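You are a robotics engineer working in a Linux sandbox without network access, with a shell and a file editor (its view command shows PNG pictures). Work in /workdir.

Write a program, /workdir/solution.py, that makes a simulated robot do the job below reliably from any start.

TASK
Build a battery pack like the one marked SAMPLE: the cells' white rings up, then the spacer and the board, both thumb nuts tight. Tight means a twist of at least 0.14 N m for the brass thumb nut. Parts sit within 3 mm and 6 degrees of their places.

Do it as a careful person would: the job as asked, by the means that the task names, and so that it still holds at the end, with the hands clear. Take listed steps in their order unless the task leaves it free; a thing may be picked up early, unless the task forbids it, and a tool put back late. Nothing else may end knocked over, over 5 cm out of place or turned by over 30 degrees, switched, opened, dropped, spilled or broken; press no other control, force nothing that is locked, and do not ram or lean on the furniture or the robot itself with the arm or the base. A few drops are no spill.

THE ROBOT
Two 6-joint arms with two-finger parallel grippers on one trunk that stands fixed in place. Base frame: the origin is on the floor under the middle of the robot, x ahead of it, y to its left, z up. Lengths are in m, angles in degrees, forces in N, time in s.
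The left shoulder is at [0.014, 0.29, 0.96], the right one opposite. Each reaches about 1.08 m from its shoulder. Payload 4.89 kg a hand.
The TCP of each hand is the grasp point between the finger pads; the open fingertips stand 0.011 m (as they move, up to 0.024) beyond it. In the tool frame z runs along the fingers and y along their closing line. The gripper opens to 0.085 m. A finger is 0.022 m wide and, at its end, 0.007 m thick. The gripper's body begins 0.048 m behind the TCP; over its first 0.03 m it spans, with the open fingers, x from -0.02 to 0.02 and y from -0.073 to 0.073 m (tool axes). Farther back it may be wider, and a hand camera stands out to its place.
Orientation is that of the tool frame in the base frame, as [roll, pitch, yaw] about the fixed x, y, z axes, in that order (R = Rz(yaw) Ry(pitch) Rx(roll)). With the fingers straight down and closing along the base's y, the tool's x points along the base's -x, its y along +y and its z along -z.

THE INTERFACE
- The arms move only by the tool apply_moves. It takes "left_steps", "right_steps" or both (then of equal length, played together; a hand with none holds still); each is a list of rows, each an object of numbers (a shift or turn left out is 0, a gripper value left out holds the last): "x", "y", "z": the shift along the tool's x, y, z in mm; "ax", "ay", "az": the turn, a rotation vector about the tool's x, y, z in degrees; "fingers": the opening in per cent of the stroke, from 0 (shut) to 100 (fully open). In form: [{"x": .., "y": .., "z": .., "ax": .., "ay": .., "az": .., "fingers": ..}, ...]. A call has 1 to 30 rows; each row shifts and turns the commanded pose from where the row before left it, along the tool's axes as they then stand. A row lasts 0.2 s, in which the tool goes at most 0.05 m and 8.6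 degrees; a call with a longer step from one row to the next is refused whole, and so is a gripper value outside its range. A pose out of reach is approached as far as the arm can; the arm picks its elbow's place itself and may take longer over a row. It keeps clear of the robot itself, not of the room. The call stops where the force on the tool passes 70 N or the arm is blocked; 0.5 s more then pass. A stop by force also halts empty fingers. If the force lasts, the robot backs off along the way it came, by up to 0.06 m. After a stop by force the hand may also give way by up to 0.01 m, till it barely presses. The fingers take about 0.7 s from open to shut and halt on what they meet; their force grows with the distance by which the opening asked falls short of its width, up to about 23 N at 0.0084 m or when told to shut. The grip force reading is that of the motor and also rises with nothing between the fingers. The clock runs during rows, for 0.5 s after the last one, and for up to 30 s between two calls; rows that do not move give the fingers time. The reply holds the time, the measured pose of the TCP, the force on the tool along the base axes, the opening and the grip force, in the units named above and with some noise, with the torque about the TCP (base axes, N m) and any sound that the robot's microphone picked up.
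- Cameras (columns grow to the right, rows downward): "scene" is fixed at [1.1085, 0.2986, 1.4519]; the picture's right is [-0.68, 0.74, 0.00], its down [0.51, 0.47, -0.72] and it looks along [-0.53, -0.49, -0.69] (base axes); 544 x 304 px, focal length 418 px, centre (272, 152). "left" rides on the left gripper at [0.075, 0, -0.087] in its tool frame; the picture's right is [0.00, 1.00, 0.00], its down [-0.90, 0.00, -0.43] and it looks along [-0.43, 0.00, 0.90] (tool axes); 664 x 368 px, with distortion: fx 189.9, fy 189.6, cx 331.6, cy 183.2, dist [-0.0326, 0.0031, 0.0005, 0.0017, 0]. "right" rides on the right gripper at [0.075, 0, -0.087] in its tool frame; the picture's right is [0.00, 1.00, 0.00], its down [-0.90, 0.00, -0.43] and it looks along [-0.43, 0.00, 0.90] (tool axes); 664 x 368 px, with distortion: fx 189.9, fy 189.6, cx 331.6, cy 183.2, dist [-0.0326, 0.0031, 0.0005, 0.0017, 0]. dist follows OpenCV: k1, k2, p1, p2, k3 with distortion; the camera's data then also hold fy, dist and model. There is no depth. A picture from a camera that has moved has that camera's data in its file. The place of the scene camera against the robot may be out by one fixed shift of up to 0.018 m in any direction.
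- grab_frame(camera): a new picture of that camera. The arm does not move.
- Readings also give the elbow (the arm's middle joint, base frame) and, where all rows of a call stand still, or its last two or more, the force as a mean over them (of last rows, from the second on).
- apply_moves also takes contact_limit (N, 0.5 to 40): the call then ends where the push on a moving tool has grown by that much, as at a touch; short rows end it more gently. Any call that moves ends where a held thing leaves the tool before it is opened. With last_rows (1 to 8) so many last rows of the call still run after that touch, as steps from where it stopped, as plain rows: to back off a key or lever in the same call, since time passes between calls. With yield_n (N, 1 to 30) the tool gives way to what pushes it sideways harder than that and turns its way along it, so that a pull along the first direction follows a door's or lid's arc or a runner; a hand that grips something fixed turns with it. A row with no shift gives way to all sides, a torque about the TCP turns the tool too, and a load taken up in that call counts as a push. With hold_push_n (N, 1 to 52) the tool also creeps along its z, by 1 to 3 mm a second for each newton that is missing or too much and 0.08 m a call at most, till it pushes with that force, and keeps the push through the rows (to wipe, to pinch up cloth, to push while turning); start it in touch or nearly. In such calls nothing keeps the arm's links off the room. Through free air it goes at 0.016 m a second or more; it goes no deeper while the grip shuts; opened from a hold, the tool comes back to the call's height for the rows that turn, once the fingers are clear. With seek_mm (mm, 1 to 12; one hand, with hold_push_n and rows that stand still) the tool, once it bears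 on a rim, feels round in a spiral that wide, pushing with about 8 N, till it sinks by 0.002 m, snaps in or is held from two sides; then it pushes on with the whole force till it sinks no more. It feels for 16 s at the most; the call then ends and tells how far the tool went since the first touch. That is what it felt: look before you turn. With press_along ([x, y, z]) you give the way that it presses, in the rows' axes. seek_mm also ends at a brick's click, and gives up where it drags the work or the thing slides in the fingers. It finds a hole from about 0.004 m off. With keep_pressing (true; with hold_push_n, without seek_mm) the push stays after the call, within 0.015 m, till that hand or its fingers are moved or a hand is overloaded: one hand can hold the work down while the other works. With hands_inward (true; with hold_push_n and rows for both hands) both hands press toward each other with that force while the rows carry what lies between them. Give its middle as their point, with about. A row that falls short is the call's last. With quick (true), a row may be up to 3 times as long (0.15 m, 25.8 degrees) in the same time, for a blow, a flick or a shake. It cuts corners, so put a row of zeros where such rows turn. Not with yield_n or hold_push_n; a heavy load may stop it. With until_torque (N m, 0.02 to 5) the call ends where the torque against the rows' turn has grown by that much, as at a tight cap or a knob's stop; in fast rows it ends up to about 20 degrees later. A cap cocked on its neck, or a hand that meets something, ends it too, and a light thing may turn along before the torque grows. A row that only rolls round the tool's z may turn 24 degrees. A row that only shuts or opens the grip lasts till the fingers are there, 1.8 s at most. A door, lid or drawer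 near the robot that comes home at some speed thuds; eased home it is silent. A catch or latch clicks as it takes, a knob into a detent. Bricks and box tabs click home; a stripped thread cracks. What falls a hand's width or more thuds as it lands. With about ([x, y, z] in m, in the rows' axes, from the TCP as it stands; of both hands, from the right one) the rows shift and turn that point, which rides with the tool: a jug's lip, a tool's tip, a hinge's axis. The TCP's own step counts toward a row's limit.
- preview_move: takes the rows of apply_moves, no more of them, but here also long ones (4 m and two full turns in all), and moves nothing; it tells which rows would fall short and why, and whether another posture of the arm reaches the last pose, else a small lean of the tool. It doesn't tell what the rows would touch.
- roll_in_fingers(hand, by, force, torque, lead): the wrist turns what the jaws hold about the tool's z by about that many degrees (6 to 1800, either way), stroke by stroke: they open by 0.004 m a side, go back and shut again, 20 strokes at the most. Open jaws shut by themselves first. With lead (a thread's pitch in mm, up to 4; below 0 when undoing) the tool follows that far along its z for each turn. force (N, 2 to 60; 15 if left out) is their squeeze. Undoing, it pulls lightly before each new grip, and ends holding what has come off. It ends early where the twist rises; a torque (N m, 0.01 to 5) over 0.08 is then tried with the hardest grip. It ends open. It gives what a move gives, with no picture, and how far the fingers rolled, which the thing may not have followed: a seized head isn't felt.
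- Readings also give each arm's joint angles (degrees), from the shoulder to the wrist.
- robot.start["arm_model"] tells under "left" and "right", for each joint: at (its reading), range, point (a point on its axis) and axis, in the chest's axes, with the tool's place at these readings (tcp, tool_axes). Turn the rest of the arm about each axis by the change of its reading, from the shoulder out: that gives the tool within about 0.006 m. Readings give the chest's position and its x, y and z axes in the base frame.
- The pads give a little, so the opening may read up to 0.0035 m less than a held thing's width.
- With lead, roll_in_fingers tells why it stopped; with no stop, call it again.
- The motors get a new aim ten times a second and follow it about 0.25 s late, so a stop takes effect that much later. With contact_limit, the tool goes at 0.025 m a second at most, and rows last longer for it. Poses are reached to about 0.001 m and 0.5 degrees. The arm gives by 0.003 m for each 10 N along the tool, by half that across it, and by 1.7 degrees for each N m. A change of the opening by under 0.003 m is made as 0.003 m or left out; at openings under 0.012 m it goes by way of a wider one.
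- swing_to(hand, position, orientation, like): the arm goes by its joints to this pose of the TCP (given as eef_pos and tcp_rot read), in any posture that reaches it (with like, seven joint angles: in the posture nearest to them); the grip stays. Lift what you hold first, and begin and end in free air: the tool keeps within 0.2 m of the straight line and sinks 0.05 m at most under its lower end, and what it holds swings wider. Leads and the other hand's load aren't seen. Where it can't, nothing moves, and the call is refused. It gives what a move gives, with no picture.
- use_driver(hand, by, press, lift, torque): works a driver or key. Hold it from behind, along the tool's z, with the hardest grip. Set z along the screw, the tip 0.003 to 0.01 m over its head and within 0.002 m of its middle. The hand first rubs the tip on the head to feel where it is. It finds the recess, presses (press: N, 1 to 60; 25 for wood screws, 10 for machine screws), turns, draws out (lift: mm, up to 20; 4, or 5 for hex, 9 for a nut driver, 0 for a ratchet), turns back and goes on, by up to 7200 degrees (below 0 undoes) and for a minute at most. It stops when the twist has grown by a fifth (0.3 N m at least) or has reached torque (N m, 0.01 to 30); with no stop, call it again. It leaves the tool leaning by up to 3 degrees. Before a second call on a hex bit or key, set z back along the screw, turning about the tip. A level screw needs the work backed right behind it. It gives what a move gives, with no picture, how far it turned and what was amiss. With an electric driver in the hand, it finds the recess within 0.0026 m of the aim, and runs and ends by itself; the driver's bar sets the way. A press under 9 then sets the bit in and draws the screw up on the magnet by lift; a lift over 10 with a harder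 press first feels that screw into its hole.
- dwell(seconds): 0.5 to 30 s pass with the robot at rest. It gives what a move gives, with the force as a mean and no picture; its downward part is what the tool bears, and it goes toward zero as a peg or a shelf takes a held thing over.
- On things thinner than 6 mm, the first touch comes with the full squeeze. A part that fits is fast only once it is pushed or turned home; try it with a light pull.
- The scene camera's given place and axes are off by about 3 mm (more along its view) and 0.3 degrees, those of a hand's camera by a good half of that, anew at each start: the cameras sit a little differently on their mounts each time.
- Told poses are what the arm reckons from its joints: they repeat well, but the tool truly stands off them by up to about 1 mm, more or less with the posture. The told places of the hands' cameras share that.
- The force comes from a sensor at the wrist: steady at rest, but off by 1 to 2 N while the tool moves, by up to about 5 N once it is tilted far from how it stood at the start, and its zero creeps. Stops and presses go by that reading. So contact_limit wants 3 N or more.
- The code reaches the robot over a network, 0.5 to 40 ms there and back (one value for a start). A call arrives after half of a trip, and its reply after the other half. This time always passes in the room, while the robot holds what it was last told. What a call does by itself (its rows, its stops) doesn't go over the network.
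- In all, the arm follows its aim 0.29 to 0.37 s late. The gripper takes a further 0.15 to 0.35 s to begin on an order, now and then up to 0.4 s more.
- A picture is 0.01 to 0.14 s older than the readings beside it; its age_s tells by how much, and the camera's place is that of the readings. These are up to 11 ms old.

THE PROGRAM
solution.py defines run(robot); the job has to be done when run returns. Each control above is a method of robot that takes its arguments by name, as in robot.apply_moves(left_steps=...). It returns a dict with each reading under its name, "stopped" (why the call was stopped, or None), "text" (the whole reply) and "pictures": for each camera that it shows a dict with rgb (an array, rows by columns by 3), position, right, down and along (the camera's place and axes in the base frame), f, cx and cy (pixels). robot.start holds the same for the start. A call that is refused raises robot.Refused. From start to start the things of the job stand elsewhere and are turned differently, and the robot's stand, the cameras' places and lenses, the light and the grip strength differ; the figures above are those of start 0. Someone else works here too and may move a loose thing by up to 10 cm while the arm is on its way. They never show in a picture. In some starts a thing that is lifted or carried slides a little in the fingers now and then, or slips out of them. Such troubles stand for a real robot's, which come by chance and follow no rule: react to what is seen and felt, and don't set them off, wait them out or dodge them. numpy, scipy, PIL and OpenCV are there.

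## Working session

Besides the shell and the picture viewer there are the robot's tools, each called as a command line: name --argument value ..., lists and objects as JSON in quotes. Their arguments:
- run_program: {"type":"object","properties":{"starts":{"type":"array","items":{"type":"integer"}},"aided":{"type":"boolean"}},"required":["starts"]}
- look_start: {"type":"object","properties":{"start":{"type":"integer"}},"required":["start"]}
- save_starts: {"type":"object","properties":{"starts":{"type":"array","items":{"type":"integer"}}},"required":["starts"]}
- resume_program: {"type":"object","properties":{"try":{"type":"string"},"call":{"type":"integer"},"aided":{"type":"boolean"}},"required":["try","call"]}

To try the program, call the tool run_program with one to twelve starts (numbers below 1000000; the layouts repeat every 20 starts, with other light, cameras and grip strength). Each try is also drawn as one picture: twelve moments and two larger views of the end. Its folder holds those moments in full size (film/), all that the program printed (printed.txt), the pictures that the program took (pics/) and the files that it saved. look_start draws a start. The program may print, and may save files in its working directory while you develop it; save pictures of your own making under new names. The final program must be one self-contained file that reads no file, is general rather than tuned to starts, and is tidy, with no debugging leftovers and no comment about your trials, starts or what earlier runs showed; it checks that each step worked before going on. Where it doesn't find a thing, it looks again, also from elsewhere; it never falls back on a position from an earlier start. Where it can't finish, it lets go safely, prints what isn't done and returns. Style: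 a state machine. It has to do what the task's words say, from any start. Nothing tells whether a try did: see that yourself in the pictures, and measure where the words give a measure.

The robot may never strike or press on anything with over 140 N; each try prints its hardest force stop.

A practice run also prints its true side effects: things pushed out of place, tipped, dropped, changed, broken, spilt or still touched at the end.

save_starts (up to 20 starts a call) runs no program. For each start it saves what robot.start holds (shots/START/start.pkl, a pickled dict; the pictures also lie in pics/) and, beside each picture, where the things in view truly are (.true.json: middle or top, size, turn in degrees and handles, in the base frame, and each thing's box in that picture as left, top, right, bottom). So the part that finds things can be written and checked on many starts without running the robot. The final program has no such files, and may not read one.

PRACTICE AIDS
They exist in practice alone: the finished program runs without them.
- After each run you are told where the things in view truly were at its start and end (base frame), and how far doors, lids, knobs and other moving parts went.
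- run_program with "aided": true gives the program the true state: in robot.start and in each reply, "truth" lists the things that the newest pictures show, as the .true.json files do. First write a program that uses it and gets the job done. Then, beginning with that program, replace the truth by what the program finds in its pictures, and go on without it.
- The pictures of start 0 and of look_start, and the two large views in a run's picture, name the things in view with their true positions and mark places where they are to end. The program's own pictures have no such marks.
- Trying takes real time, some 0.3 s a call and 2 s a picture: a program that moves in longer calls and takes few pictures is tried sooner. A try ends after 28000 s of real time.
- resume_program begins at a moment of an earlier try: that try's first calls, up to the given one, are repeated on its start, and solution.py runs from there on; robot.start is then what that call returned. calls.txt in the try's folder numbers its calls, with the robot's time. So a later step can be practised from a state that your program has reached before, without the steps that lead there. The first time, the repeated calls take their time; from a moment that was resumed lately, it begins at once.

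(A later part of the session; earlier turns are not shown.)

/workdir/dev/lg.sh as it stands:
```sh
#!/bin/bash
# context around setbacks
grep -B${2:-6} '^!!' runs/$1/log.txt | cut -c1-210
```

```bash
cd /workdir; cat src/f_room.py; sed -n 1,270p src/g_job.py
```

```text
# ---------------------------------------------------------------- the work place

JAW_MARGIN = 12 * MM

# The space that a hand needs to turn a nut, and to grip a thing.
SWEEP = Shape([Prism(0, 0, 76, 45, 400), Prism(0, 0, 102, 100, 140)])
ELBOW_ROOM = Shape([Prism(0, 0, 50, 0, 20)])
NUT_ROOM = Shape([Prism(0, 0, 15, -BENCH_THICK, 12)])


class Room:
    """What is known of the work place, and where it leaves room for the hands."""

    def __init__(self, bench):
        self.bench, self.sample, self.base = bench, None, None
        self.loose, self.filled = [], []

    def pack(self):
        """The base and what sits on it; a nut may be anywhere on its thread."""
        if self.base is None:
            return []
        return [self.base] + [Thing(NUT_TRAVEL if seat.shape is NUT else seat.shape, self.base.pose @ seat.pose)
                              for seat in self.filled]

    @contextlib.contextmanager
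    def supposing(self, seat):
        """Reckon for a while with a part in that seat."""
        self.filled.append(seat)
        try:
            yield
        finally:
            self.filled.remove(seat)

    def around(self, *but):
        """All that stands around the pack."""
        things = [self.sample, Thing(BENCH_RESTS, self.bench), *self.loose]
        return [thing for thing in things if thing and thing not in but]

    def things(self, *but):
        return [thing for thing in self.pack() + self.around() if thing not in but]

    def cover(self, *but):
        """The things that may hide others."""
        return [thing for thing in self.things(*but) if thing.shape is not BENCH_RESTS]

    def lying(self, part):
        return [thing for thing in self.loose if thing.shape is part]

    def put_base(self, where):
        """Note the base's pose, with its x axis to the left."""
        self.base = Thing(BASE, where if where[1, 0] > 0 else where @ turn(EZ, 180))

    def on_bench(self, points, margin=0.0):
        return (np.abs(carry(inv(self.bench), points)[:, :2]) < np.array(BENCH_HALF) * MM - margin).all(1)

    def heights(self, points):
        """How far the points are over the work board or the table."""
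        return points[:, 2] - self.bench[2, 3] + ~self.on_bench(points) * BENCH_THICK * MM

    def lift_of(self, part, where):
        """How far the part's lowest point is over the ground."""
        return self.heights(Thing(PACK if part is SAMPLE else part, where).skin).min()

    def could_lean(self, at):
        """Whether a nut that lies under this point could lean on something, the work board's edge included."""
        around = Thing(NUT_ROOM, shift(*at[:2], self.bench[2, 3]))
        return around.gap(self.things()) < 0 or len(set(self.on_bench(around.skin))) > 1

    def search(self, part, views, plane, half, cover):
        """Fits of all parts of that kind that lie in the views, the surest first.

        One view tells the distance poorly, so each fit is slid along the line of sight till it rests."""
        singles, found = [], []
        for view in views:
            for single in find_part(part, view, plane, half, cover):
                lift, sight = self.lift_of(part, single.pose), single.pose[:3, 3] - view.eye[:3, 3]
                if -16 * MM < lift < 24 * MM:
                    single.pose = pose(sight * (part.rest * MM - lift) / sight[2]) @ single.pose
                    singles.append(single)
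        for single in sorted(singles, key=lambda each: -each.share):
            middle = Thing(part, single.pose).middle
            if all(part.hull.distance(carry(inv(other.pose), [middle])) > 6 * MM for other in found):
                found.append(single)
        return found

    def clearance(self, tool, opening, things, load=None):
        """The least distance of a hand and its load from the things, and of its body from the ground."""
        body = Thing(hand_body(round(opening, 3)), tool)
        gaps = [body.gap(things), self.heights(body.skin[body.shape.skin[:, 2] < -10 * MM]).min()]
        return min(gaps + [load.moved(tool).gap(things)] if load else gaps)

    def tip_height(self, tool, opening):
        """How far the fingertips are over the ground."""
        return self.heights(Thing(hand_body(round(opening, 3)), tool).skin).min()

    def raised(self, hand, tool, height):
        """The tool pose, lifted till the hand and its load are that high over the work board."""
        lowest = Thing(hand_body(round(hand.opening if hand.load else 0.0, 3)), tool).skin[:, 2].min()
        if hand.load:
            lowest = min(lowest, hand.load.moved(tool).skin[:, 2].min())
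        return shift(z=max(0.0, self.bench[2, 3] + height - lowest)) @ tool

    def way(self, hand, goal):
        """Poses that lead to the goal over all things: low with a load, high without."""
        things, opening = self.things(), hand.opening if hand.load else STROKE
        for height in (0.02, 0.04, 0.065, 0.1, 0.13) if hand.load else (0.1, 0.13, 0.075, 0.05, 0.03):
            via = [self.raised(hand, tool, height) for tool in (hand.pose, goal)]
            if hand.reaches(*via, goal) and all(self.clearance(tool, opening, things, hand.load) > 7 * MM
                                                for tool in hand.line(*via, 0.02)):
                return via + [goal]
        return None

    def grip_for(self, hand, thing, things):
        """The best tool pose at which that hand can grip the thing among the others, or None."""
        part, options = thing.shape, []
        near = [other for other in things if np.linalg.norm(other.skin - thing.at, axis=1).min() < 0.2]
        for cost, pinch in part.pinches(thing.pose):
            tool = pinch @ shift(z=-fingertip(part.width * MM))
            options.append((cost + abs(hand.stance(tool)[6] + 10 * hand.outward) / 25, tool))
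        best = (np.inf, None)
        for cost, tool in sorted(options, key=lambda option: option[0]):
            if cost < best[0]:
                opening = part.width * MM + JAW_MARGIN
                gap = self.clearance(tool, opening, near)
                cost += 4 * max(0.0, 7 - gap / MM) + 8 * max(0.0, -self.tip_height(tool, opening) / MM - 1)
                if gap > -0.5 * MM and cost < best[0] and hand.reaches(shift(z=0.04) @ tool, tool):
                    best = (cost, tool)
        return best[1]

    def steadying_grip(self, hand, base, things, margin=0.0):
        """The tool pose at which the hand holds its end of the pack, clear of the other hand on the far nut."""
        end = base @ turn(EZ, 90 - 90 * hand.outward)
        things = things + [Thing(SWEEP, end @ shift(STUDS[0] * MM, 0, NUT_HOME * MM)),
                           Thing(NUT, end @ shift(STUDS[1] * MM, 0, (NUT_HOME + NUT.home) * MM))]
        best = (margin, None)
        for height, lean, yaw in itertools.product((POST_TOP + 2, CELL_TOP - 7), (50, 42, 35), (180, 0)):
            pinch = end @ shift(STUDS[1] * MM, 0, height * MM) @ turn(EY, lean) @ turn(EZ, yaw) @ DOWN
            tool = pinch @ shift(z=-fingertip(SPACER.width * MM))
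            gap = min(self.clearance(tool, SPACER.width * MM + 2 * JAW_MARGIN, things), 15 * MM)
            if gap > best[0] + MM and hand.reaches(shift(z=0.06) @ tool, tool):
                best = (gap, tool)
        return best[1]

    def hinders(self, thing, site, hands):
        """Whether the loose thing is in the way of a pack at that pose, or out of reach behind it."""
        pack = Thing(PACK, site)
        gap = pack.gap([thing], 0.075)
        return gap < 8 * MM or gap < 0.075 and all(self.grip_for(hand, thing, [pack]) is None for hand in hands)

    def suits(self, site, hands, loose):
        """Whether the pack can be built at this pose while these loose things lie where they do."""
        pack, fixed = Thing(PACK, site), self.around(*self.loose)
        return (self.on_bench(pack.skin, 3 * MM).all() and pack.gap(fixed + loose) >= 8 * MM
                and all(hand.reaches(*[site @ shift(x * MM, 0, 0.14) @ DOWN for x in STUDS]) for hand in hands)
                and not any(self.hinders(thing, site, hands) for thing in loose)
                and all(self.steadying_grip(hand, site, fixed, 6 * MM) is not None for hand in hands))

    def site(self, hands, loose):
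        """The pose on the work board at which to build, or None."""
        places = sorted(itertools.product(range(-50, 86, 15), range(-55, 36, 15), (0, -15, 15)),
                        key=lambda p: np.hypot(p[0] - 25, p[1] + 10) + 2 * abs(p[2]))
        sites = (self.bench @ flat((x * MM, y * MM, 0), 90 + yaw) for x, y, yaw in places)
        return next((site for site in sites if self.suits(site, hands, loose)), None)

    def spots(self, part, near, things):
        """Poses on the work board with room for the part, those with much room and nearby first."""
        grid = itertools.product(range(-90, 91, 20), range(-270, 271, 20), (0, 90))
        places = sorted((self.bench @ flat((x * MM, y * MM, 0), yaw) for x, y, yaw in grid),
                        key=lambda place: np.linalg.norm(place[:2, 3] - near[:2]))
        footprint = Shape([Prism(0, 0, np.array(part.half) + 4, 0, 90)])
        for margin, place in itertools.product((25 * MM, 12 * MM), places):
            spot = Thing(footprint, place)
            if self.on_bench(spot.skin, 8 * MM).all() and spot.gap(things) > margin:
                yield place


# ---------------------------------------------------------------- the job

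TIGHT = 0.22
SETTLED = 12
THREAD_PITCH = 0.8
CELL_OVERLAP = 20 * MM
LEVEL = 2.5
MOST_TIGHTENINGS, MOST_SETBACKS, MOST_STEPS = 7, 20, 200

# Where a hand looks over the table from: x, y (outward), height (m) from the work board's middle, and lean.
STATIONS = ((-0.04, 0.16, 0.26, -10), (0.05, 0.22, 0.2, 4), (-0.05, 0.02, 0.19, 12), (0.1, 0.0, 0.19, -8),
            (-0.02, 0.4, 0.24, 0), (0.14, 0.3, 0.24, -15))
TABLE_HALF = (0.3, 0.52)


class Job:
    """The state machine. Each state does one step, checks it and returns the next state."""

    def __init__(self, robot):
        self.rig = Rig(robot)
        self.left, self.right = self.hands = self.rig.hands
        self.troubles = (Setback, robot.Refused)
        self.room = self.site = None
        self.calibrated, self.tight, self.mirages = [], [], []
        self.tightenings = 0

    def carrier(self):
        return next((hand for hand in self.hands if hand.load), None)

    def next_seat(self):
        return next((seat for seat in SEATS if seat not in self.room.filled), None)

    def hand_at(self, seat):
        """The hand on the seat's side of the pack."""
        return self.left if seat.at[0] > 0 else self.right

    # ---- getting about

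    def travel(self, hand, goal, opening=STROKE, alone=True):
        if alone:
            self.park(hand.other)
        way = self.room.way(hand, goal)
        if way is None:
            raise Setback(f"the {hand.side} hand has no free way")
        hand.move(*way, opening=None if hand.load else opening, step=0.03 if hand.load else 0.04)

    def park(self, hand):
        place = self.room.bench @ shift(-0.06, 0.4 * hand.outward, 0.2) @ DOWN
        if apart(hand.pose, place)[0] > 0.02:
            self.travel(hand, place, alone=False)

    def withdraw(self, hand):
        """Go straight up, over the height of the pack or as far as the arm reaches."""
        for height in (0.1, 0.07, 0.04):
            goal = self.room.raised(hand, hand.pose, height)
            if hand.reaches(goal):
                hand.move(goal, step=0.02)
                return

    def look_from(self, hand, tool):
        """A view from that pose, or from as near to it as the arm gets."""
        inward = unit((hand.chain.points[0] - tool[:3, 3]) * (1, 1, 0))
        for back in np.arange(0, 0.21, 0.03):
            if hand.reaches(pose(inward * back) @ tool):
                self.travel(hand, pose(inward * back) @ tool)
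                return hand.look()
        raise Setback(f"the {hand.side} camera cannot get near enough")

    # ---- seeing

    def take_stock(self, views):
        """Find the things in the views; tells whether all that the job needs is surely there."""
        room, table = self.room, self.room.bench @ shift(0.05)
        held = [hand.load.shape for hand in self.hands if hand.load]
        room.loose = []
        for found in room.search(SAMPLE, views, table, TABLE_HALF, [])[::-1]:
            if found.share > LIKELY and (room.sample is None or np.linalg.norm(found.pose[:3, 3] - room.sample.at) < 0.11):
                room.sample = Thing(PACK, found.pose)
        complete = room.sample is not None and (BASE in held or self.find_base(views, table))
        for part in (SPACER, BOARD, CELL, NUT):
            count = [seat.shape for seat in SEATS if seat not in room.filled].count(part) - held.count(part)
            found = room.search(part, views, table, TABLE_HALF, room.cover()) if count > 0 else []
            found = [each for each in found if each.share > SURE or not any(
                mirage.shape is part and np.linalg.norm(mirage.at - each.pose[:3, 3]) < 0.04 for mirage in self.mirages)]
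            room.loose += [Thing(part, each.pose) for each in found[:count]]
            complete &= sum(each.share > (SURE if part is NUT else LIKELY) for each in found) >= count
        return complete

    def find_base(self, views, table):
        """Look for the base where it was, else by the uppermost long part of the pack; tells whether it is found."""
        room = self.room
        if room.base and self.track_base(views):
            return True
        self.site = None
        top = next((seat for seat in reversed(room.filled) if isinstance(seat.shape, Strip)), Thing(BASE, np.eye(4)))
        if top.shape is BASE:
            found = room.search(BASE, views, table, TABLE_HALF, [room.sample])
        else:
            plane = table @ top.pose @ shift(z=-top.shape.rest * MM)
            found = [each for view in views for each in find_part(top.shape, view, plane, TABLE_HALF, [room.sample])]
        for each in found:
            where = each.pose @ inv(top.pose)
            room.put_base(where if top.shape is BASE else flat(where[:3, 3], yaw_of(where)))
            if each.share > SURE and not room.filled or self.track_base(views, loosely=True):
                return True
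        room.base = None
        return False

    def track_base(self, views, loosely=False):
        """Fit the base anew where it was; tells whether it is there."""
        room = self.room
        found = Fit(room.base.pose, 0.0, 0)
        if loosely or tilt_of(found.pose) > LEVEL:
            slack = (10, 10, 4, 0.1, 0.1, 8) if len(room.filled) > len(CUPS) else BASE.slack
            found = fit(BASE, views, found.pose, slack, cover=room.cover(room.base))
        if tilt_of(found.pose) <= LEVEL:
            guess = flat(found.pose[:3, 3], yaw_of(found.pose))
            found = fit(BASE, views, guess, (6, 6, 2, 0.1, 0.1, 5), (8, 6, 4, 3, 2, 1.5), room.cover(room.base))
        if found.share < LIKELY or found.count < 12:
            return False
        room.put_base(found.pose)
        return True

    def confirm_base(self, views, loosely=False):
        if not self.track_base(views, loosely):
            raise Setback("the base is not where it was")

    def examine(self, hand, thing, yaw):
        """The thing as close views show it; how a nut leans shows only in a slanting one."""
        room, part = self.room, thing.shape
        over = flat([*thing.at[:2], room.bench[2, 3] + 0.125], yaw) @ DOWN
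        side = np.sign(over[:3, 1] @ (hand.chain.points[0] - thing.at))
        offsets = [(0, -0.15), (-0.055, 0.07), (0, 0)] if part is NUT else [(-0.055, 0.055), (0, 0)]
        views = [self.look_from(hand, over @ shift(x, y * side)) for x, y in offsets]
        if part is BASE:
            self.confirm_base(views, loosely=True)
            return room.base
        cover, plane = room.cover(thing), flat([*thing.at[:2], room.bench[2, 3]], 0)
        found = [part.study(each.pose, views, cover)
                 for each in room.search(part, views, plane, (0.03 + part.half[0] * 2 * MM,) * 2, cover)]
        found = [each for each in found if each.share > 0.6 and room.lift_of(part, each.pose) > -4.5 * MM]
        if not found:
            self.mirages.append(thing)
            raise Setback(f"the {part.name} is not where it was")
        best = max(found, key=lambda each: each.share - 3 * np.linalg.norm(each.pose[:3, 3] - thing.at))
        room.loose[room.loose.index(thing)] = seen = Thing(part, best.pose)
        return seen

    def gauge(self, hand, *seats):
        """How high over these seats their parts are, seen from the pack's side; infinite where none is seen."""
        room, heights = self.room, []
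        middle, yaw = carry(room.base.pose, EZ * 0.045), yaw_of(room.base.pose) - 90
        view = self.look_from(hand, hand.facing(middle, 0.21, yaw, -12))
        self.confirm_base([view])
        for seat in seats:
            others = [room.base] + [other.moved(room.base.pose) for other in room.filled if other is not seat]
            fits = [fit(seat.shape, [view], room.base.pose @ shift(z=high * MM) @ seat.pose, (0.5, 0.5, 3, 1, 1, 0.5),
                        (4, 3, 2, 1.5), others) for high in {0, seat.shape.home}]
            found = max(fits, key=lambda each: each.share)
            seen = found.share > DOUBTFUL and found.count > 15
            heights.append((inv(room.base.pose @ seat.pose) @ found.pose)[2, 3] if seen else np.inf)
        return heights

    def note_seat(self, hand, seat):
        """Look whether the seat has its part, and note that."""
        with self.room.supposing(seat):
            sits = -3 * MM < self.gauge(hand, seat)[0] < (seat.shape.home + 3) * MM
        if sits:
            self.room.filled.append(seat)
        return sits

    # ---- handling

    def can_get(self, thing, *ignored):
        return any(self.room.grip_for(hand, thing, self.room.things(thing, *ignored)) is not None for hand in self.hands)

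    def choose_grip(self, hands, thing):
        others = self.room.around() if thing.shape is BASE else self.room.things(thing)
        for hand in hands:
            tool = self.room.grip_for(hand, thing, others)
            if tool is not None:
                return hand, tool
        raise Setback(f"no hand can get at the {thing.shape.name}")

    def pick_up(self, hands, thing):
        """Look closely, grip and lift; gives the hand that holds the thing."""
        room, part = self.room, thing.shape
        for _ in range(3):
            hand, tool = self.choose_grip(hands, thing)
            before, thing = thing, self.examine(hand, thing, hand.stance(tool)[6])
            if np.linalg.norm(thing.at - before.at) < 0.02 and self.choose_grip(hands, thing)[0] is hand:
                break
        hand, tool = self.choose_grip([hand], thing)
        hover = next((high for high in (0.09, 0.065) if hand.reaches(shift(z=high) @ tool)), 0.04)
        self.travel(hand, shift(z=hover) @ tool, part.width * MM + JAW_MARGIN)
        hand.feel(shift(z=0.025) @ tool)
        hand.settle(shift(z=max(0.025, hand.pose[2, 3] - tool[2, 3])) @ tool)
        if hand.feel(tool, step=0.002) > 4 * MM:
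            raise Setback(f"the fingers met something on their way to the {part.name}")
        if hand.reading("ft_force")[2] > 2.5:
            hand.move(shift(z=0.7 * MM) @ hand.pose)
        hand.take(thing)
        if part is BASE:
            room.base = None
        else:
            room.loose.remove(thing)
        hand.move(shift(z=0.025) @ hand.pose, step=0.008)
        hand.look()
        return hand

    def set_down(self, hand, places):
        """Lay the load on the first of the places at which that can be done."""
        room, part = self.room, hand.load.shape
        places, things = list(itertools.islice(places, 12)), room.things()
        yaws = range(0, 360, 90 if part is NUT else 180)
        as_held = DOWN @ pose(axes=hand.load.pose[:3, :3])
        for lie, place in itertools.product(part.lies() + [as_held], places):
            laid = [Thing(part, place @ turn(EZ, yaw) @ lie) for yaw in yaws]
            laid = [thing.moved(shift(z=place[2, 3] - thing.skin[:, 2].min())) for thing in laid]
            for thing in sorted(laid, key=lambda each: apart(each.pose @ inv(hand.load.pose), hand.pose)[1]):
                tool = thing.pose @ inv(hand.load.pose)
                if (room.tip_height(tool, hand.opening) > -2.5 * MM
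                        and room.clearance(tool, hand.opening + JAW_MARGIN, things) > 4 * MM
                        and hand.reaches(shift(z=0.02) @ tool, tool)):
                    self.travel(hand, shift(z=0.02) @ tool)
                    hand.look()
                    if hand.feel(shift(z=-6 * MM) @ thing.pose @ inv(hand.load.pose), step=0.002) > 13 * MM:
                        raise Setback(f"the {part.name} met something on its way down")
                    thing = hand.load.moved(hand.pose)
                    hand.release(JAW_MARGIN)
                    room.put_base(thing.pose) if part is BASE else room.loose.append(thing)
                    self.withdraw(hand)
                    return
        raise Setback(f"there is no room to put the {part.name} down")

    def lay_aside(self, hand, *keep_clear):
        """Put the load on a free spot of the work board."""
        room = self.room
        self.set_down(hand, room.spots(hand.load.shape, hand.pose[:3, 3], room.things() + list(keep_clear)))

    def unload(self, hand):
        """Put any load on a free spot, or else lower it onto whatever is under it."""
        with contextlib.suppress(*self.troubles):
            if hand.load:
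                self.lay_aside(hand)
        if hand.load:
            hand.feel(shift(z=-self.room.heights(hand.load.moved(hand.pose).skin).min()) @ hand.pose)

    def let_go(self, hand):
        """Open the hand and take it off whatever it is at."""
        if hand.opening < (SPACER.width + 2) * MM:
            hand.release()
        back = hand.pose @ shift(z=-0.04)
        if angle(hand.pose[:3, 2], -EZ) > 25 and hand.reaches(back):
            hand.move(back, step=0.02)

    # ---- states

    def find_work_board(self):
        grab = self.rig.robot.grab_frame
        pictures = {name: grab(camera=name)["pictures"][name] for name in ("scene", "left", "right")}
        views = [View(Camera(pictures["scene"]), pictures["scene"])]
        views += [View(hand.camera, pictures[hand.side], hand.pose, hand.opening) for hand in self.hands]
        stations = [(0.55, 0.15), (0.7, 0.2), (0.45, 0.3)]
        while (bench := find_bench(views, (0.65, 0.0), np.arange(0.6, 0.9, 0.01))) is None:
            if not stations:
                raise Setback("the work board is nowhere in sight")
            x, y = stations.pop(0)
            for hand in self.hands:
                hand.move(shift(x, y * hand.outward, 1.08) @ DOWN)
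```

```bash
cd /workdir; sed -n 271,561p src/g_job.py; cat dev/t_log.py
```

```text
                views.append(hand.look())
        self.room = Room(fit_bench(views, bench))
        return self.survey

    def survey(self):
        """Look over the table, from more and more places, till all that is still needed is found."""
        room, views, seat = self.room, [], self.next_seat()
        for x, y, z, lean in STATIONS:
            for hand in self.hands:
                views.append(self.look_from(hand, room.bench @ shift(x, y * hand.outward, z) @ DOWN @ turn(EY, lean)))
            if not self.calibrated:
                room.bench = fit_bench(views, room.bench)
            if self.take_stock(views):
                break
            if len(views) == 2 and seat and self.site is not None and not self.carrier():
                if self.note_seat(self.right, seat) and self.take_stock(views):
                    break
        if room.sample is None or not (room.base or BASE in [hand.load.shape for hand in self.hands if hand.load]):
            raise Setback("the base or the sample is not to be seen")
        return self.calibrate if len(self.calibrated) < len(self.hands) else self.decide

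    def calibrate(self):
        """Fit each camera's place on its hand to views of a green board from several sides."""
        room = self.room
        for hand in self.hands:
            if hand in self.calibrated:
                continue
            boards = room.lying(BOARD) if hand is self.right else []
            part, thing = (BOARD, boards[0]) if boards else (SAMPLE, room.sample)
            middle = carry(thing.pose, EZ * part.origin * MM)
            views = [self.look_from(hand, hand.facing(middle, far, yaw, lean))
                     for yaw, far, lean in ((0, 0.22, -12), (0, 0.21, 24), (80, 0.21, 0), (-80, 0.21, 0))]
            slack, cover = (8, 8, 8, 1, 1, 4), room.cover(thing)
            rough = fit(part, views[1:2], thing.pose, slack, (10, 8, 6, 4), cover)
            found = fit(part, views, rough.pose, slack, (10, 8, 6, 4, 3, 2, 1.5, 1.5), cover, mount_slack=(5, 0.3))
            if found.share < 0.8:
                hand.camera.mount = hand.camera.told_mount.copy()
                raise Setback(f"the views of the {hand.side} camera do not agree")
            self.calibrated.append(hand)
        return self.decide

    def decide(self):
        hand, seat = self.carrier(), self.next_seat()
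        if hand and hand.load.shape is BASE:
            return self.set_base
        if hand:
            part, held = hand.load.shape, hand.load.pose
            if seat is None or part is not seat.shape or self.site is None or hand.failures > 2:
                return self.put_back
            if part is CELL and abs(held[2, 2]) < 0.75:
                return self.pass_cell
            askew = abs(held[1, 2]) > 0.14 or angle(held[:3, 2], -EZ) > 30
            shallow = part is NUT and held[2, 3] > fingertip(NUT.width * MM) + 1.5 * MM
            return self.put_back if askew or shallow else self.seat_part
        if self.site is None:
            return self.choose_site
        if seat:
            return self.fetch_part
        return self.tighten_nut if len(self.tight) < len(STUDS) else self.inspect

    def choose_site(self):
        """Build where the base stands if both hands can work there; else move it, or clear a place for it."""
        room = self.room
        base = self.examine(self.left if room.base.at[1] > 0.1 else self.right, room.base, 0).pose
        fit_to_build = tilt_of(base) <= LEVEL and abs(wrap(yaw_of(base) - yaw_of(room.bench) - 90, 180)) < 25
        if len(room.filled) > len(CUPS) or fit_to_build and room.suits(base, self.hands, room.loose):
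            self.site = base
        elif room.site(self.hands, room.loose) is not None:
            self.pick_up((self.right, self.left), room.base)
        else:
            site = room.site(self.hands, [])
            blockers = [thing for thing in room.loose if site is not None and room.hinders(thing, site, self.hands)]
            if not blockers:
                raise Setback("there is no room to build the pack")
            self.lay_aside(self.pick_up((self.right, self.left), blockers[0]), Thing(PACK, site))
        return self.decide

    def set_base(self):
        room, hand = self.room, self.carrier()
        site = room.site(self.hands, room.loose)
        if site is None or hand.failures > 2:
            return self.put_back
        self.set_down(hand, [site])
        base = self.examine(hand, room.base, 0).pose
        if tilt_of(base) <= LEVEL and np.linalg.norm(base[:3, 3] - site[:3, 3]) < 8 * MM:
            self.site = base
        return self.decide

    def put_back(self):
        self.lay_aside(self.carrier())
        return self.decide

    def fetch_part(self):
        seat = self.next_seat()
        part = seat.shape
        first = self.hand_at(seat) if part is NUT else self.left if part is CELL else self.right
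        side = -first.outward if part is NUT else 1
        things = sorted(self.room.lying(part), key=lambda thing: thing.at[1] * side)
        if not things:
            raise Setback(f"no {part.name} is to be seen")
        for thing in things:
            if self.can_get(thing):
                hand = self.pick_up((first, first.other), thing)
                unsure = part is NUT and self.room.could_lean(carry(hand.pose, hand.load.at))
                return self.put_back if unsure else self.decide
        for thing, blocker in itertools.product(things, self.room.loose):
            if blocker is not thing and self.can_get(thing, blocker) and self.can_get(blocker):
                self.lay_aside(self.pick_up((first, first.other), blocker), Thing(ELBOW_ROOM, pose(thing.at)))
                return self.decide
        raise Setback(f"no hand can get at the {part.name}")

    def pass_cell(self):
        """The other hand takes the cell by its ring, along the fingers."""
        room, giver = self.room, self.carrier()
        taker = giver.other

        def grip_on(cell):
            tip = CELL.end * MM - CELL_OVERLAP + fingertip(CELL.width * MM)
            return frame(carry(cell, EZ * tip), -cell[:3, 2], -EZ)

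        for height, x in itertools.product((0.13, 0.16, 0.19), (-0.02, -0.05, 0.02)):
            cell = frame(carry(room.bench, (x, 0, height)), (0, taker.outward, 1), (0, giver.outward, 1))
            offered = cell @ inv(frame(giver.load.at, giver.load.pose[:3, 2], -EZ))
            poses = ((giver, offered), (taker, grip_on(cell)))
            if all(hand.reaches(tool) and room.clearance(tool, 0.06, room.things()) > 0.02 for hand, tool in poses):
                break
        else:
            raise Setback("there is no room to pass the cell over")
        self.travel(giver, offered)
        giver.look()
        cell = giver.load.moved(giver.pose)
        self.travel(taker, grip_on(cell.pose) @ shift(z=-0.045), 0.06, alone=False)
        found = fit(CELL, [taker.look()], cell.pose, (2.5, 2.5, 2, 1, 1, 0.1), (6, 4, 3, 2, 1.5),
                    [Thing(hand_front(giver.opening), giver.pose)])
        if found.share > DOUBTFUL:
            cell = Thing(CELL, found.pose)
        tool = grip_on(cell.pose)
        taker.move(tool @ shift(z=-0.03), opening=0.036)
        if taker.feel(tool) > 4 * MM:
            raise Setback("the fingers met something on their way to the cell")
        taker.take(cell)
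        giver.release(0.02)
        giver.move(giver.pose @ shift(z=-0.05), step=0.02)
        self.park(giver)
        return self.decide

    def seat_part(self):
        room, hand, seat = self.room, self.carrier(), self.next_seat()
        part = seat.shape
        flipped = (hand.pose @ hand.load.pose)[:3, 0] @ room.base.pose[:3, 0] < 0
        yaw = {CELL: 0, NUT: -90}.get(part, 180 * flipped)

        def goal(height):
            return room.base.pose @ shift(z=height * MM) @ seat.pose @ turn(EZ, yaw) @ inv(hand.load.pose)

        def height():
            return (inv(goal(0) @ hand.load.pose) @ hand.pose @ hand.load.pose)[2, 3] / MM

        high = STUD_TOP + 9 - seat.skin[:, 2].min() / MM
        views = []
        for aside in (0.06, 0.12, -0.06) if part.round else (0.1, 0.14):
            views.append(self.look_from(hand, pose(aside * room.base.pose[:3, 1]) @ goal(high + 25)))
            if self.track_base(views):
                break
        else:
            raise Setback("the base is not where it was")
        if part is NUT and NUT.roughness(views[-1].tool @ hand.load.pose, views[-1]) > 0.2:
            return self.put_back
        self.travel(hand, goal(high))
        if high > part.mouth + 12:
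            hand.feel(goal(part.mouth + 6))
        views.append(hand.look())
        self.confirm_base(views)
        hand.settle(goal(part.mouth + 3))
        hand.feel(goal(part.home), step=0.002)
        seek = False
        for _ in range(5):
            before = height()
            hand.press(part.push, 3, **({"seek_mm": 3} if seek else {}))
            sinking = before - height() > 2.5
            if height() < part.home + 2.5 and not sinking:
                break
            seek = not (seek or sinking)
        else:
            hand.move(shift(z=(high - height()) * MM) @ hand.pose, step=0.004)
            raise Setback(f"the {part.name} does not go home")
        hand.release()
        self.withdraw(hand)
        if not self.note_seat(hand, seat):
            raise Setback(f"the {part.name} does not sit in its place")
        return self.decide

    def tighten_nut(self):
        """One hand holds the pack by its far end, the other runs the nut down."""
        room = self.room
        seat = next(seat for seat in SEATS if seat.shape is NUT and seat not in self.tight)
        driver = self.hand_at(seat)
        holder = driver.other
        if self.gauge(holder, seat)[0] > NUT.mouth * MM:
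            room.filled.remove(seat)
            raise Setback("the nut is not on its stud")
        steady = room.steadying_grip(holder, room.base.pose, room.around())
        if steady is None:
            raise Setback("the pack cannot be held for tightening")
        self.travel(holder, shift(z=0.06) @ steady, SPACER.width * MM + 2 * JAW_MARGIN)
        if holder.feel(steady) > 4 * MM:
            raise Setback("the fingers met something on their way to the pack")
        holder.grip(0)
        if not holder.holds(SPACER):
            raise Setback("the hand has missed the pack")

        def on_nut(height):
            tip = height + (NUT.wheel[0] + 2.5) * MM + fingertip(NUT.width * MM)
            return room.base.pose @ seat.pose @ flat((0, 0, tip), -90) @ DOWN

        self.travel(driver, on_nut(0.035), 0.06, alone=False)
        view = driver.look()
        view.blinds.append(Thing(hand_body(round(holder.opening, 3)), holder.pose))
        self.confirm_base([view])
        driver.settle(on_nut(0.02))
        driver.grip(NUT.width * MM + JAW_MARGIN)
        if driver.feel(on_nut(0), step=0.002) > 4 * MM:
            raise Setback("the fingers met something on their way to the nut")
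        turned = 0.0
        for _ in range(6):
            stopped = driver.roll(1800, lead=THREAD_PITCH, torque=TIGHT)
            turned += self.rig.readings["fingers rolled"]
            if stopped:
                break
            driver.settle(pose(on_nut(0)[:3, 3], driver.pose[:3, :3]))
        self.withdraw(driver)
        self.park(driver)
        holder.release(2 * JAW_MARGIN)
        self.withdraw(holder)
        if "rose to the torque" not in (stopped or ""):
            raise Setback(f"the nut did not get tight: {stopped}")
        if self.gauge(holder, seat)[0] > 2 * MM:
            raise Setback("the nut is not down on the board")
        self.tightenings += 1
        if turned > SETTLED and self.tightenings < MOST_TIGHTENINGS:
            # Drawing this end of the board down has eased the other nut.
            self.tight.clear()
        self.tight.append(seat)
        return self.decide

    def inspect(self):
        if np.abs(self.gauge(self.right, *SEATS[len(CUPS) + 1:])).max() > 2.5 * MM:
            self.tight.clear()
            raise Setback("the last look shows the board or a nut out of its place")
        for hand in self.hands:
            self.park(hand)
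        print("The pack is built and both nuts are tight.")
        return None

    def recover(self):
        """Get the hands clear, keeping what they carry, and look at everything again."""
        if self.room is None:
            return self.find_work_board
        for hand in sorted(self.hands, key=lambda each: each.load is not None):
            hand.failures += 1
            if not hand.load:
                self.let_go(hand)
            self.withdraw(hand)
        return self.survey

    def give_up(self):
        """Put down what is held, get clear and tell what is left to do."""
        for hand in self.hands if self.room else ():
            for step in (self.unload, self.let_go, self.withdraw):
                with contextlib.suppress(*self.troubles):
                    step(hand)
        filled = self.room.filled if self.room else []
        missing = [seat.shape.name for seat in SEATS if seat not in filled]
        print(f"Not done. Still to be put in: {', '.join(missing) or 'nothing'}. "
              f"Nuts not tight: {len(STUDS) - len(self.tight)}.")


def run(robot):
    job = Job(robot)
    state, setbacks = job.find_work_board, 0
    for _ in range(MOST_STEPS):
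        try:
            state = state()
        except job.troubles as trouble:
            print(f"Setback in {state.__name__}: {trouble}")
            state, setbacks = job.recover, setbacks + 1
        if state is None:
            return
        if setbacks > MOST_SETBACKS:
            break
    job.give_up()

# ======== dev logging
import pickle as _pk, time as _tm, os as _os, resource as _rs, signal as _sg
MOST_SETBACKS=int(9)
class _Dog(BaseException): pass
def _bark(*a): raise _Dog('watchdog')
try:
    _rs.setrlimit(_rs.RLIMIT_CPU,(1100,1100)); _sg.signal(_sg.SIGVTALRM,_bark); _sg.setitimer(_sg.ITIMER_VIRTUAL,700)
except Exception as _e: print('no watchdog',_e)
def _pp(m): return f"{np.round(m[:3,3]*1000,1).tolist()} rpy {np.round(Rotation.from_matrix(m[:3,:3]).as_euler('xyz',degrees=True),1).tolist()}"
def _dd(a,b): return np.round(untwist(inv(a)@b)*[1e3,1e3,1e3,57.3,57.3,57.3],1).tolist()
_LOG=open('log.txt','w'); _V=[]; _J=[None]; _N=[0]
def _p(*a):
    print(*a,file=_LOG,flush=True)
    if _LOG.tell()>2e6 or _tm.process_time()>900: raise _Dog('watchdog')
def _wrap(cls,name,after=None,before=None):
    f=getattr(cls,name)
    def g(*a,**k):
        b=before(*a,**k) if before else None
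        r=f(*a,**k)
        if after: after(r,b,*a,**k)
        return r
    g.__name__=name; setattr(cls,name,g)
for _n in 'find_work_board survey calibrate choose_site set_base put_back fetch_part pass_cell seat_part tighten_nut inspect recover give_up'.split():
    _wrap(Job,_n,before=lambda j,n=_n:(_J.__setitem__(0,j),_p(f"== {n} t={j.rig.readings['time_s']} cpu={_tm.process_time():.0f} call={_N[0]+max(len(_V)-3,0)}")))
_v0=View.__init__
def _vi(self,camera,picture,tool=np.eye(4),opening=None):
    _v0(self,camera,picture,tool,opening); self.n=len(_V); self.pic=picture; self.op=opening; _V.append(self)
View.__init__=_vi
_wrap(Hand,'look',after=lambda r,b,h:_p(f"  look #{r.n} {h.side}",*( (h.load.shape.name,'held',_pp(h.load.pose),'d',_dd(b,h.load.pose)) if h.load else ())),before=lambda h:h.load.pose if h.load else None)
_wrap(Hand,'feel',after=lambda r,b,h,g,**k:_p(f"  feel {h.side} left {_dd(g,h.pose)} F {h.reading('ft_force').tolist()} {'STOP' if h.rig.readings['stopped'] else ''}"))
_wrap(Hand,'press',after=lambda r,b,h,*a,**k:_p(f"  press {a} {k} moved {_dd(b,h.pose)} F {h.reading('ft_force').tolist()} {h.rig.readings['stopped']}"),before=lambda h,*a,**k:h.pose)
_wrap(Hand,'take',after=lambda r,b,h,t:_p(f"  take {h.side} {t.shape.name} w={h.opening} held {_pp(h.load.pose)} tool {_pp(h.pose)}"))
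_wrap(Job,'examine',after=lambda r,b,j,h,t,tool:_p(f"  examine {t.shape.name} {_pp(r.pose)} moved {np.round((r.at-t.at)*1e3,1).tolist()} best {sorted([(round(float(f[2]),2),round(tilt_of(f[4]))) for f in _F[-40:] if f[1]==_F[-1][1]])[::-1][:4]}"))
_wrap(Room,'search',after=lambda r,b,j,p,v,*a:_p(f"  search {p.name} views {[x.n for x in v]}",[(np.round(f.pose[:3,3]*1e3).astype(int).tolist(),round(float(f.share),2)) for f in r[:7]]))
_wrap(Job,'track_base',after=lambda r,b,j,v,*a,**k:_p(f"  base {r} {_pp(j.room.base.pose)} d {_dd(b,j.room.base.pose)} share {_F[-1][2]:.2f}/{_F[-1][3]}"),before=lambda j,v,*a,**k:j.room.base.pose)
_wrap(Job,'gauge',after=lambda r,b,j,h,*s:_p("  gauge",[x.shape.name for x in s],[round(float(x)*1e3,1) for x in r],'shares',[(round(float(f[2]),2),f[3]) for f in _F[-sum(1+(x.shape is NUT) for x in s):]]))
_wrap(Room,'site',after=lambda r,b,room,*a:_p("  site",None if r is None else _pp(inv(room.bench)@r)))
def _call(r,b,rig,c,**k):
    _N[0]+=1
    if c=='roll_in_fingers': _p(f"  roll {r['stopped']} rolled {r.get('fingers rolled')} strokes {r.get('strokes')} pos {r[k['hand']+'_eef_pos']} F {r['left_ft_force']} {r['right_ft_force']}")
    for l in r['text'].split('\n'):
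        if 'sound' in l.lower() or 'heard' in l.lower(): _p('  ~~',l[:150])
_wrap(Rig,'call',after=_call)
_F=[]; _fit=fit
def fit(shape,views,guess,*a,**k):
    r=_fit(shape,views,guess,*a,**k); _F.append((getattr(shape,'name','x'),[v.n for v in views],r.share,r.count,r.pose))
    if k.get('mount_slack'): _p('  cal',_pp(r.pose),round(r.share,2),_dd(views[0].camera.told_mount,views[0].camera.mount))
    if k.get('prior') is not None: _p(f'    inhand share {r.share:.2f}/{r.count}')
    return r
_run=run
_print=print
def print(*a,**k):
    _print(*a,**k)
    if 'file' not in k: _p('!!',*a)
def run(robot):
    try: _run(robot)
    except _Dog:
        import traceback; _print(traceback.format_exc()[-1500:])
    finally:
        _pk.dump(dict(views=[dict(pic=v.pic,tool=v.tool,opening=v.op,told=v.camera.told_mount,mount=v.camera.mount,balance=v.camera.balance) for v in _V],fits=_F),open('views.pkl','wb'))
```

```bash
cd /workdir; dev/lg.sh 022_start8 12; echo ======; dev/lg.sh 022_start3 10; cat dev/t_nut9.py; cat dev/t_check.py
```

```text
    inhand share 0.99/165
  look #56 right board held [-0.4, -0.2, 21.2] rpy [-180.0, 0.9, 179.8] d [0.1, 0.1, -0.2, 0.0, -0.2, 0.0]
  base True [618.1, 21.8, 746.3] rpy [-0.0, 0.0, 109.4] d [0.4, -0.3, -0.5, 0.0, 0.0, -0.2] share 1.00/110
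    inhand share 0.99/165
  look #57 right board held [-0.2, -0.1, 20.8] rpy [-180.0, 0.5, 179.9] d [-0.2, 0.0, 0.4, -0.0, 0.3, -0.1]
  base True [617.1, 21.1, 749.1] rpy [0.0, 0.0, 109.4] d [-0.4, 1.1, 2.7, 0.0, 0.0, 0.0] share 0.98/218
  feel right left [0.1, 0.9, -3.3, -0.1, -0.3, 0.0] F [-0.4, -0.4, 0.4] STOP
  press (6, 3) {} moved [-0.0, -0.0, 0.1, 0.2, -0.0, 0.0] F [-1.1, -1.6, 6.7] None
  press (6, 3) {'seek_mm': 3} moved [1.7, 0.7, -0.1, -0.3, 0.0, -0.9] F [-1.2, -1.5, 4.8] None
  press (6, 3) {} moved [-0.0, 0.1, 0.1, 0.1, -0.0, -0.0] F [-0.5, -0.7, 4.8] None
  press (6, 3) {'seek_mm': 3} moved [3.2, -0.8, 0.0, 0.3, 0.4, 0.9] F [2.4, 2.5, 4.4] None
  press (6, 3) {} moved [0.4, 0.8, -0.2, -0.1, -0.2, -0.6] F [1.8, 2.4, 4.5] None
!! Setback in seat_part: the board does not go home
--
  press (6, 3) {} moved [-0.2, 0.2, -0.1, -0.3, -0.2, -0.1] F [-0.9, -1.1, 4.2] None
  look #62 right
  base True [619.9, 17.3, 746.7] rpy [-0.0, 0.0, 109.7] d [-0.2, -0.7, -0.8, -0.0, 0.0, -0.0] share 0.97/101
  gauge ['board'] [0.7] shares [(0.94, 222)]
== fetch_part t=570.8 cpu=41 call=343
  look #63 right
  look #64 right
  look #65 right
  search nut views [63, 64, 65] [([524, 16, 751], 1.0)]
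  examine nut [522.2, 15.8, 754.6] rpy [0.0, 0.0, 0.0] moved [-0.8, 2.9, 4.1] best [(0.96, 8), (0.95, 6), (0.95, 6), (0.93, 9)]
  feel right left [0.9, 0.4, -0.1, -0.0, 0.1, -0.0] F [0.6, -0.5, 0.1] 
  feel right left [0.3, -0.1, -0.1, -0.0, 0.1, -0.0] F [0.6, -0.4, 0.3] 
!! Setback in fetch_part: the right hand has missed the nut
--
  look #101 left
  base True [621.6, 17.2, 747.1] rpy [-0.0, 0.0, 109.6] d [-0.2, -0.4, 0.3, 0.0, 0.0, 0.2] share 1.00/88
  feel left left [0.2, 0.1, 1.0, -0.3, 0.2, -0.1] F [0.4, -0.9, -0.1] 
  roll the twist at the wrist rose to the torque asked for rolled 0.0 strokes 2 pos [0.6007, 0.0757, 0.8487] F [-0.1, -1.4, -0.1] [1.5, -2.4, 2.3]
  look #102 right
  base True [621.8, 17.3, 746.6] rpy [0.0, 0.0, 109.5] d [0.0, -0.2, -0.5, 0.0, 0.0, -0.0] share 0.99/102
  gauge ['nut'] [-0.2] shares [(0.99, 68), (0.99, 67)]
CHECK after [([0.6, 0.076, 0.826], {'yaw': -156.0}), ([0.641, -0.041, 0.826], {'yaw': 148.0})]
== inspect t=1392.8 cpu=69 call=643
  look #103 right
  base True [622.3, 17.3, 746.5] rpy [-0.0, 0.0, 109.5] d [-0.2, -0.4, -0.1, -0.0, -0.0, -0.0] share 0.98/103
  gauge ['board', 'nut', 'nut'] [0.5, -0.5, -0.3] shares [(0.94, 151), (0.8, 69), (0.5, 38), (1.0, 64), (1.0, 63)]
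!! The pack is built and both nuts are tight.
======
  look #70 right
  look #71 right
  search nut views [69, 70, 71] [([617, 120, 741], 1.0)]
  examine nut [616.9, 118.4, 746.9] rpy [0.0, 0.0, 0.0] moved [5.1, -1.4, 5.6] best [(0.99, 3), (0.98, 6), (0.98, 5), (0.98, 5)]
  feel right left [-0.4, -0.1, -0.6, -0.2, 0.1, -0.1] F [0.8, -0.2, 0.7] 
  feel right left [0.1, -0.1, -2.3, 0.4, -0.4, 0.4] F [0.2, -0.8, 1.4] STOP
  take right nut w=0.0221 held [0.0, 0.0, 25.2] rpy [180.0, -0.5, 180.0] tool [616.7, 118.2, 772.1] rpy [179.9, 0.5, -165.4]
    inhand share 1.00/71
  look #72 right nut held [0.3, 0.4, 25.9] rpy [-180.0, -0.3, 180.0] d [-0.3, 0.4, -0.7, 0.0, -0.2, 0.0]
== put_back t=566.9 cpu=40 call=379
!! Setback in put_back: the nut has left the right hand
--
  base True [771.6, -26.5, 746.6] rpy [0.0, -0.0, 88.8] d [0.1, 0.5, -0.7, 0.0, -0.0, -0.1] share 1.00/216
  search nut views [73, 74] [([651, 63, 749], 1.0), ([681, 320, 741], 1.0), ([642, -220, 754], 0.68), ([641, -268, 754], 0.64), ([641, -239, 754], 0.64), ([699, 92, 755], 0.58)]
== fetch_part t=586.1 cpu=49 call=391
  look #75 right
  look #76 right
  look #77 right
  search nut views [75, 76, 77] [([653, 61, 749], 1.0)]
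  examine nut [649.8, 64.7, 755.0] rpy [0.0, 0.0, 0.0] moved [-0.7, 1.3, 5.7] best [(0.96, 4), (0.95, 8), (0.95, 8), (0.95, 6)]
  feel right left [0.5, -0.4, -0.3, -0.0, -0.0, 0.1] F [0.3, -0.7, 0.6] 
  feel right left [-0.4, -0.4, -1.0, 0.0, 0.0, 0.1] F [0.6, -0.7, 0.7] 
!! Setback in fetch_part: the right hand has missed the nut
--
  look #97 right
  base True [773.7, -31.5, 747.1] rpy [-0.0, -0.0, 88.9] d [-0.5, 0.3, 0.4, -0.0, -0.0, 0.0] share 1.00/105
  gauge ['nut'] [4.2] shares [(0.62, 36), (0.72, 39)]
  feel right left [0.3, 0.0, -0.3, 0.1, -0.2, -0.1] F [0.5, -1.6, 0.9] 
  look #98 left
  base True [774.3, -31.3, 746.7] rpy [-0.0, -0.0, 89.6] d [0.2, -0.6, -0.5, 0.0, -0.0, 0.6] share 1.00/88
  feel left left [-0.1, -0.0, -0.6, -0.3, -0.1, -0.0] F [1.0, 0.3, 0.8] 
  roll None rolled 1070.0 strokes 7 pos [0.774, 0.0312, 0.8468] F [0.3, 1.0, 0.0] [0.4, -0.7, 1.1]
  roll None rolled 900.0 strokes 6 pos [0.7745, 0.0314, 0.8475] F [-0.2, 0.7, 0.7] [0.3, -1.4, 1.0]
  roll it turns too hard, or the strokes slip, at about 0.20 N m rolled 233.0 strokes 4 pos [0.7747, 0.0312, 0.8491] F [0.2, 0.1, 0.6] [1.2, -1.4, 0.5]
!! Setback in tighten_nut: the nut did not get tight: it turns too hard, or the strokes slip, at about 0.20 N m
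--
  feel left left [-0.4, -0.2, 1.0, -0.3, 0.3, -0.1] F [0.2, 0.2, 0.3] 
  roll the twist at the wrist rose to the torque asked for rolled 1.0 strokes 2 pos [0.7791, 0.031, 0.8482] F [0.2, 0.3, 0.1] [1.1, -0.9, 0.5]
  look #118 right
  base True [779.2, -31.4, 747.1] rpy [0.0, -0.0, 90.6] d [-0.4, -0.1, 0.4, 0.0, 0.0, -0.0] share 0.99/102
  gauge ['nut'] [-0.4] shares [(0.96, 68), (0.6, 31)]
CHECK after [([0.778, 0.031, 0.826], {'yaw': -57.0}), ([0.779, -0.093, 0.826], {'yaw': -44.0})]
== inspect t=1492.5 cpu=78 call=725
  look #119 right
  base True [779.1, -31.4, 747.3] rpy [0.0, -0.0, 90.6] d [0.0, 0.1, 0.1, -0.0, 0.0, 0.0] share 0.99/102
  gauge ['board', 'nut', 'nut'] [0.3, -0.1, -0.4] shares [(0.99, 158), (0.96, 76), (0.57, 37), (0.97, 69), (0.6, 31)]
!! The pack is built and both nuts are tight.

# ======== dev: only the nuts; the first FLIPS pick-ups believe the nut to be the other way up
_FL=[0]; _r0=Nut.refine
def _r1(self,*a):
    r=_r0(self,*a)
    if _FL[0]>0: r.pose=r.pose@shift(z=3*MM)@turn(EX,180)
    return r
Nut.refine=_r1
_pk0=Job.pick_up
def _only(j):
    if not hasattr(j,'nn'):
        j.nn=0; t=max(j.room.lying(NUT),key=lambda t:tilt_of(t.pose)+20*j.room.could_lean(t.at)); j.last=t.at; j.flips=2 if j.room.on_bench(t.at[None])[0] else 0
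    j.nn+=1
    if j.nn>12: return None
    h=j.carrier()
    if h:
        a=angle(h.load.pose[:3,2],-EZ); _p('held',_pp(h.load.pose), a); j.lay_aside(h); j.last=j.room.loose[-1].at
        _p('laid',_pp(j.room.loose[-1].pose))
        return None if a<8 and j.flips<0 and j.nn>3 else j.decide
    t=min(j.room.lying(NUT),key=lambda t:np.linalg.norm(t.at-j.last)); _FL[0]=j.flips; j.flips-=1
    try: j.pick_up((j.right,j.left),t)
    finally: _FL[0]=0
    return j.decide
Job.decide=_only

# ======== dev: does a nut still turn at 0.15 N m once both are tight?
_i0=Job.inspect
def _yaws(j):
    r=j.rig.robot.grab_frame(camera='scene')
    return [(round(t['middle'][1]*1e3) if 'middle' in t else t.get('centre'),{k:v for k,v in t.items() if k in('yaw','turn','turned')}) for t in r.get('truth',[]) if 'nut' in t['name']]
def _i1(j):
    global TIGHT
    if not hasattr(j,'checked'):
        j.checked=1; _p('CHECK before',_yaws(j)); TIGHT=0.15; j.tight.clear(); return j.decide
    _p('CHECK after',_yaws(j)); return _i0(j)
_i1.__name__='inspect'; Job.inspect=_i1
```

```bash
cd /workdir; grep -n -A32 'board does not go home' runs/022_start8/log.txt | cut -c1-200 | head -50; grep -n -B32 'board does not go home' runs/022_start8/log.txt | cut -c1-200 | head -24; grep -h 'base True' runs/022_start8/log.txt | cut -c1-40 | awk '{print $5}' | tr '\n' ' '
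```

```text
189:!! Setback in seat_part: the board does not go home
190-== recover t=523.9 cpu=33 call=314
191-== survey t=525.6 cpu=33 call=316
192-  look #58 left
193-    inhand share 1.00/171
194-  look #59 right board held [-0.2, -1.4, 24.4] rpy [-179.9, 0.2, -180.0] d [-0.1, -1.3, -3.7, 0.1, 0.3, -0.1]
195-  search sample views [58, 59] [([679, 239, 745], 0.96)]
196-  base True [619.0, 16.9, 747.7] rpy [-0.0, -0.0, 109.8] d [-4.6, -0.3, -1.4, -0.0, -0.0, 0.4] share 1.00/211
197-  search nut views [58, 59] [([522, 68, 751], 1.0), ([523, 13, 751], 1.0), ([533, -181, 755], 0.69), ([539, -243, 756], 0.65), ([536, -200, 755], 0.64), ([558, 139, 756], 0.49)]
198-== seat_part t=538.4 cpu=40 call=324
199-    inhand share 1.00/171
200-  look #60 right board held [-0.2, -1.4, 24.4] rpy [-179.9, 0.2, -180.0] d [-0.0, 0.0, 0.0, 0.0, 0.0, -0.0]
201-  base True [619.6, 17.6, 747.1] rpy [-0.0, -0.0, 109.9] d [0.4, -0.8, -0.5, 0.0, 0.0, 0.1] share 1.00/125
202-    inhand share 1.00/171
203-  look #61 right board held [-0.1, -1.3, 24.2] rpy [-179.9, -0.2, -179.9] d [-0.0, 0.1, 0.3, -0.0, 0.4, -0.1]
204-  base True [619.2, 17.3, 747.5] rpy [0.0, -0.0, 109.7] d [-0.1, 0.5, 0.3, 0.0, 0.0, -0.1] share 1.00/204
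205-  feel right left [0.3, 0.4, -1.5, 0.2, 0.3, 0.1] F [0.0, -0.3, 0.8] STOP
206-  press (6, 3) {} moved [-0.2, 0.2, -0.1, -0.3, -0.2, -0.1] F [-0.9, -1.1, 4.2] None
207-  look #62 right
208-  base True [619.9, 17.3, 746.7] rpy [-0.0, 0.0, 109.7] d [-0.2, -0.7, -0.8, -0.0, 0.0, -0.0] share 0.97/101
209-  gauge ['board'] [0.7] shares [(0.94, 222)]
210-== fetch_part t=570.8 cpu=41 call=343
211-  look #63 right
212-  look #64 right
213-  look #65 right
214-  search nut views [63, 64, 65] [([524, 16, 751], 1.0)]
215-  examine nut [522.2, 15.8, 754.6] rpy [0.0, 0.0, 0.0] moved [-0.8, 2.9, 4.1] best [(0.96, 8), (0.95, 6), (0.95, 6), (0.93, 9)]
216-  feel right left [0.9, 0.4, -0.1, -0.0, 0.1, -0.0] F [0.6, -0.5, 0.1] 
217-  feel right left [0.3, -0.1, -0.1, -0.0, 0.1, -0.0] F [0.6, -0.4, 0.3] 
218-!! Setback in fetch_part: the right hand has missed the nut
219-== recover t=597.4 cpu=44 call=362
220-== survey t=601.0 cpu=44 call=365
221-  look #66 left
157-  base True [617.5, 21.4, 746.6] rpy [0.0, -0.0, 109.4] d [-0.2, -0.7, -1.2, 0.0, -0.0, -0.3] share 1.00/143
158-    inhand share 0.83/155
159-  look #51 right spacer held [-0.1, -0.2, 22.9] rpy [-179.9, 0.7, 179.9] d [-0.3, -0.0, 0.3, 0.0, 0.4, -0.2]
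160-  base True [616.9, 20.8, 748.1] rpy [0.0, 0.0, 109.4] d [-0.4, 0.8, 1.5, 0.0, 0.0, 0.0] share 1.00/240
161-  feel right left [-0.7, -0.2, -1.1, 0.0, 0.1, 0.2] F [0.4, -0.8, 1.2] 
162-  press (10, 3) {} moved [-0.1, -0.4, 0.2, 0.0, -0.2, -0.1] F [-2.2, -2.6, 10.9] None
163-  look #52 right
164-  base True [617.9, 21.4, 746.9] rpy [-0.0, 0.0, 109.5] d [0.2, -1.2, -1.2, -0.0, -0.0, 0.1] share 0.98/103
165-  gauge ['spacer'] [0.3] shares [(0.93, 123)]
166-== fetch_part t=438.6 cpu=31 call=276
167-  look #53 right
168-  look #54 right
169-  search board views [53, 54] [([640, -157, 755], 0.98)]
170-  examine board [639.3, -157.1, 758.3] rpy [2.4, 0.3, 95.6] moved [3.8, -0.2, 3.9] best [(0.98, 2)]
171-  feel right left [0.2, -0.5, 0.1, -0.5, -0.1, 0.2] F [0.9, -0.3, 0.7] 
172-  feel right left [-0.0, -0.2, 0.1, -0.1, 0.2, 0.2] F [0.2, -0.2, -0.2] 
173-  take right board w=0.03 held [-0.1, 0.0, 20.4] rpy [180.0, 0.2, 180.0] tool [639.4, -157.0, 778.7] rpy [179.9, -0.5, -84.6]
174-    inhand share 0.99/165
175-  look #55 right board held [-0.3, -0.2, 21.0] rpy [180.0, 0.7, 179.9] d [0.3, -0.2, -0.6, 0.0, -0.5, 0.1]
176-== seat_part t=463.9 cpu=32 call=295
177-    inhand share 0.99/165
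178-  look #56 right board held [-0.4, -0.2, 21.2] rpy [-180.0, 0.9, 179.8] d [0.1, 0.1, -0.2, 0.0, -0.2, 0.0]
179-  base True [618.1, 21.8, 746.3] rpy [-0.0, 0.0, 109.4] d [0.4, -0.3, -0.5, 0.0, 0.0, -0.2] share 1.00/110
180-    inhand share 0.99/165
748.0] 747.1] 747.6] 747.8] 746.8] 747.9] 747.8] 746.9] 748.0] 747.9] 746.9] 747.9] 747.8] 746.6] 748.1] 746.9] 746.3] 749.1] 747.7] 747.1] 747.5] 746.7] 747.1] 747.0] 748.5] 747.2] 747.2] 747.6] 747.3] 747.6] 747.5] 747.7] 746.8] 747.1] 746.6] 747.3] 747.5] 747.5] 746.7] 747.1] 746.6] 747.3] 747.3] 747.5] 747.4] 747.3] 747.6] 746.8] 747.1] 746.6] 746.5] 
```

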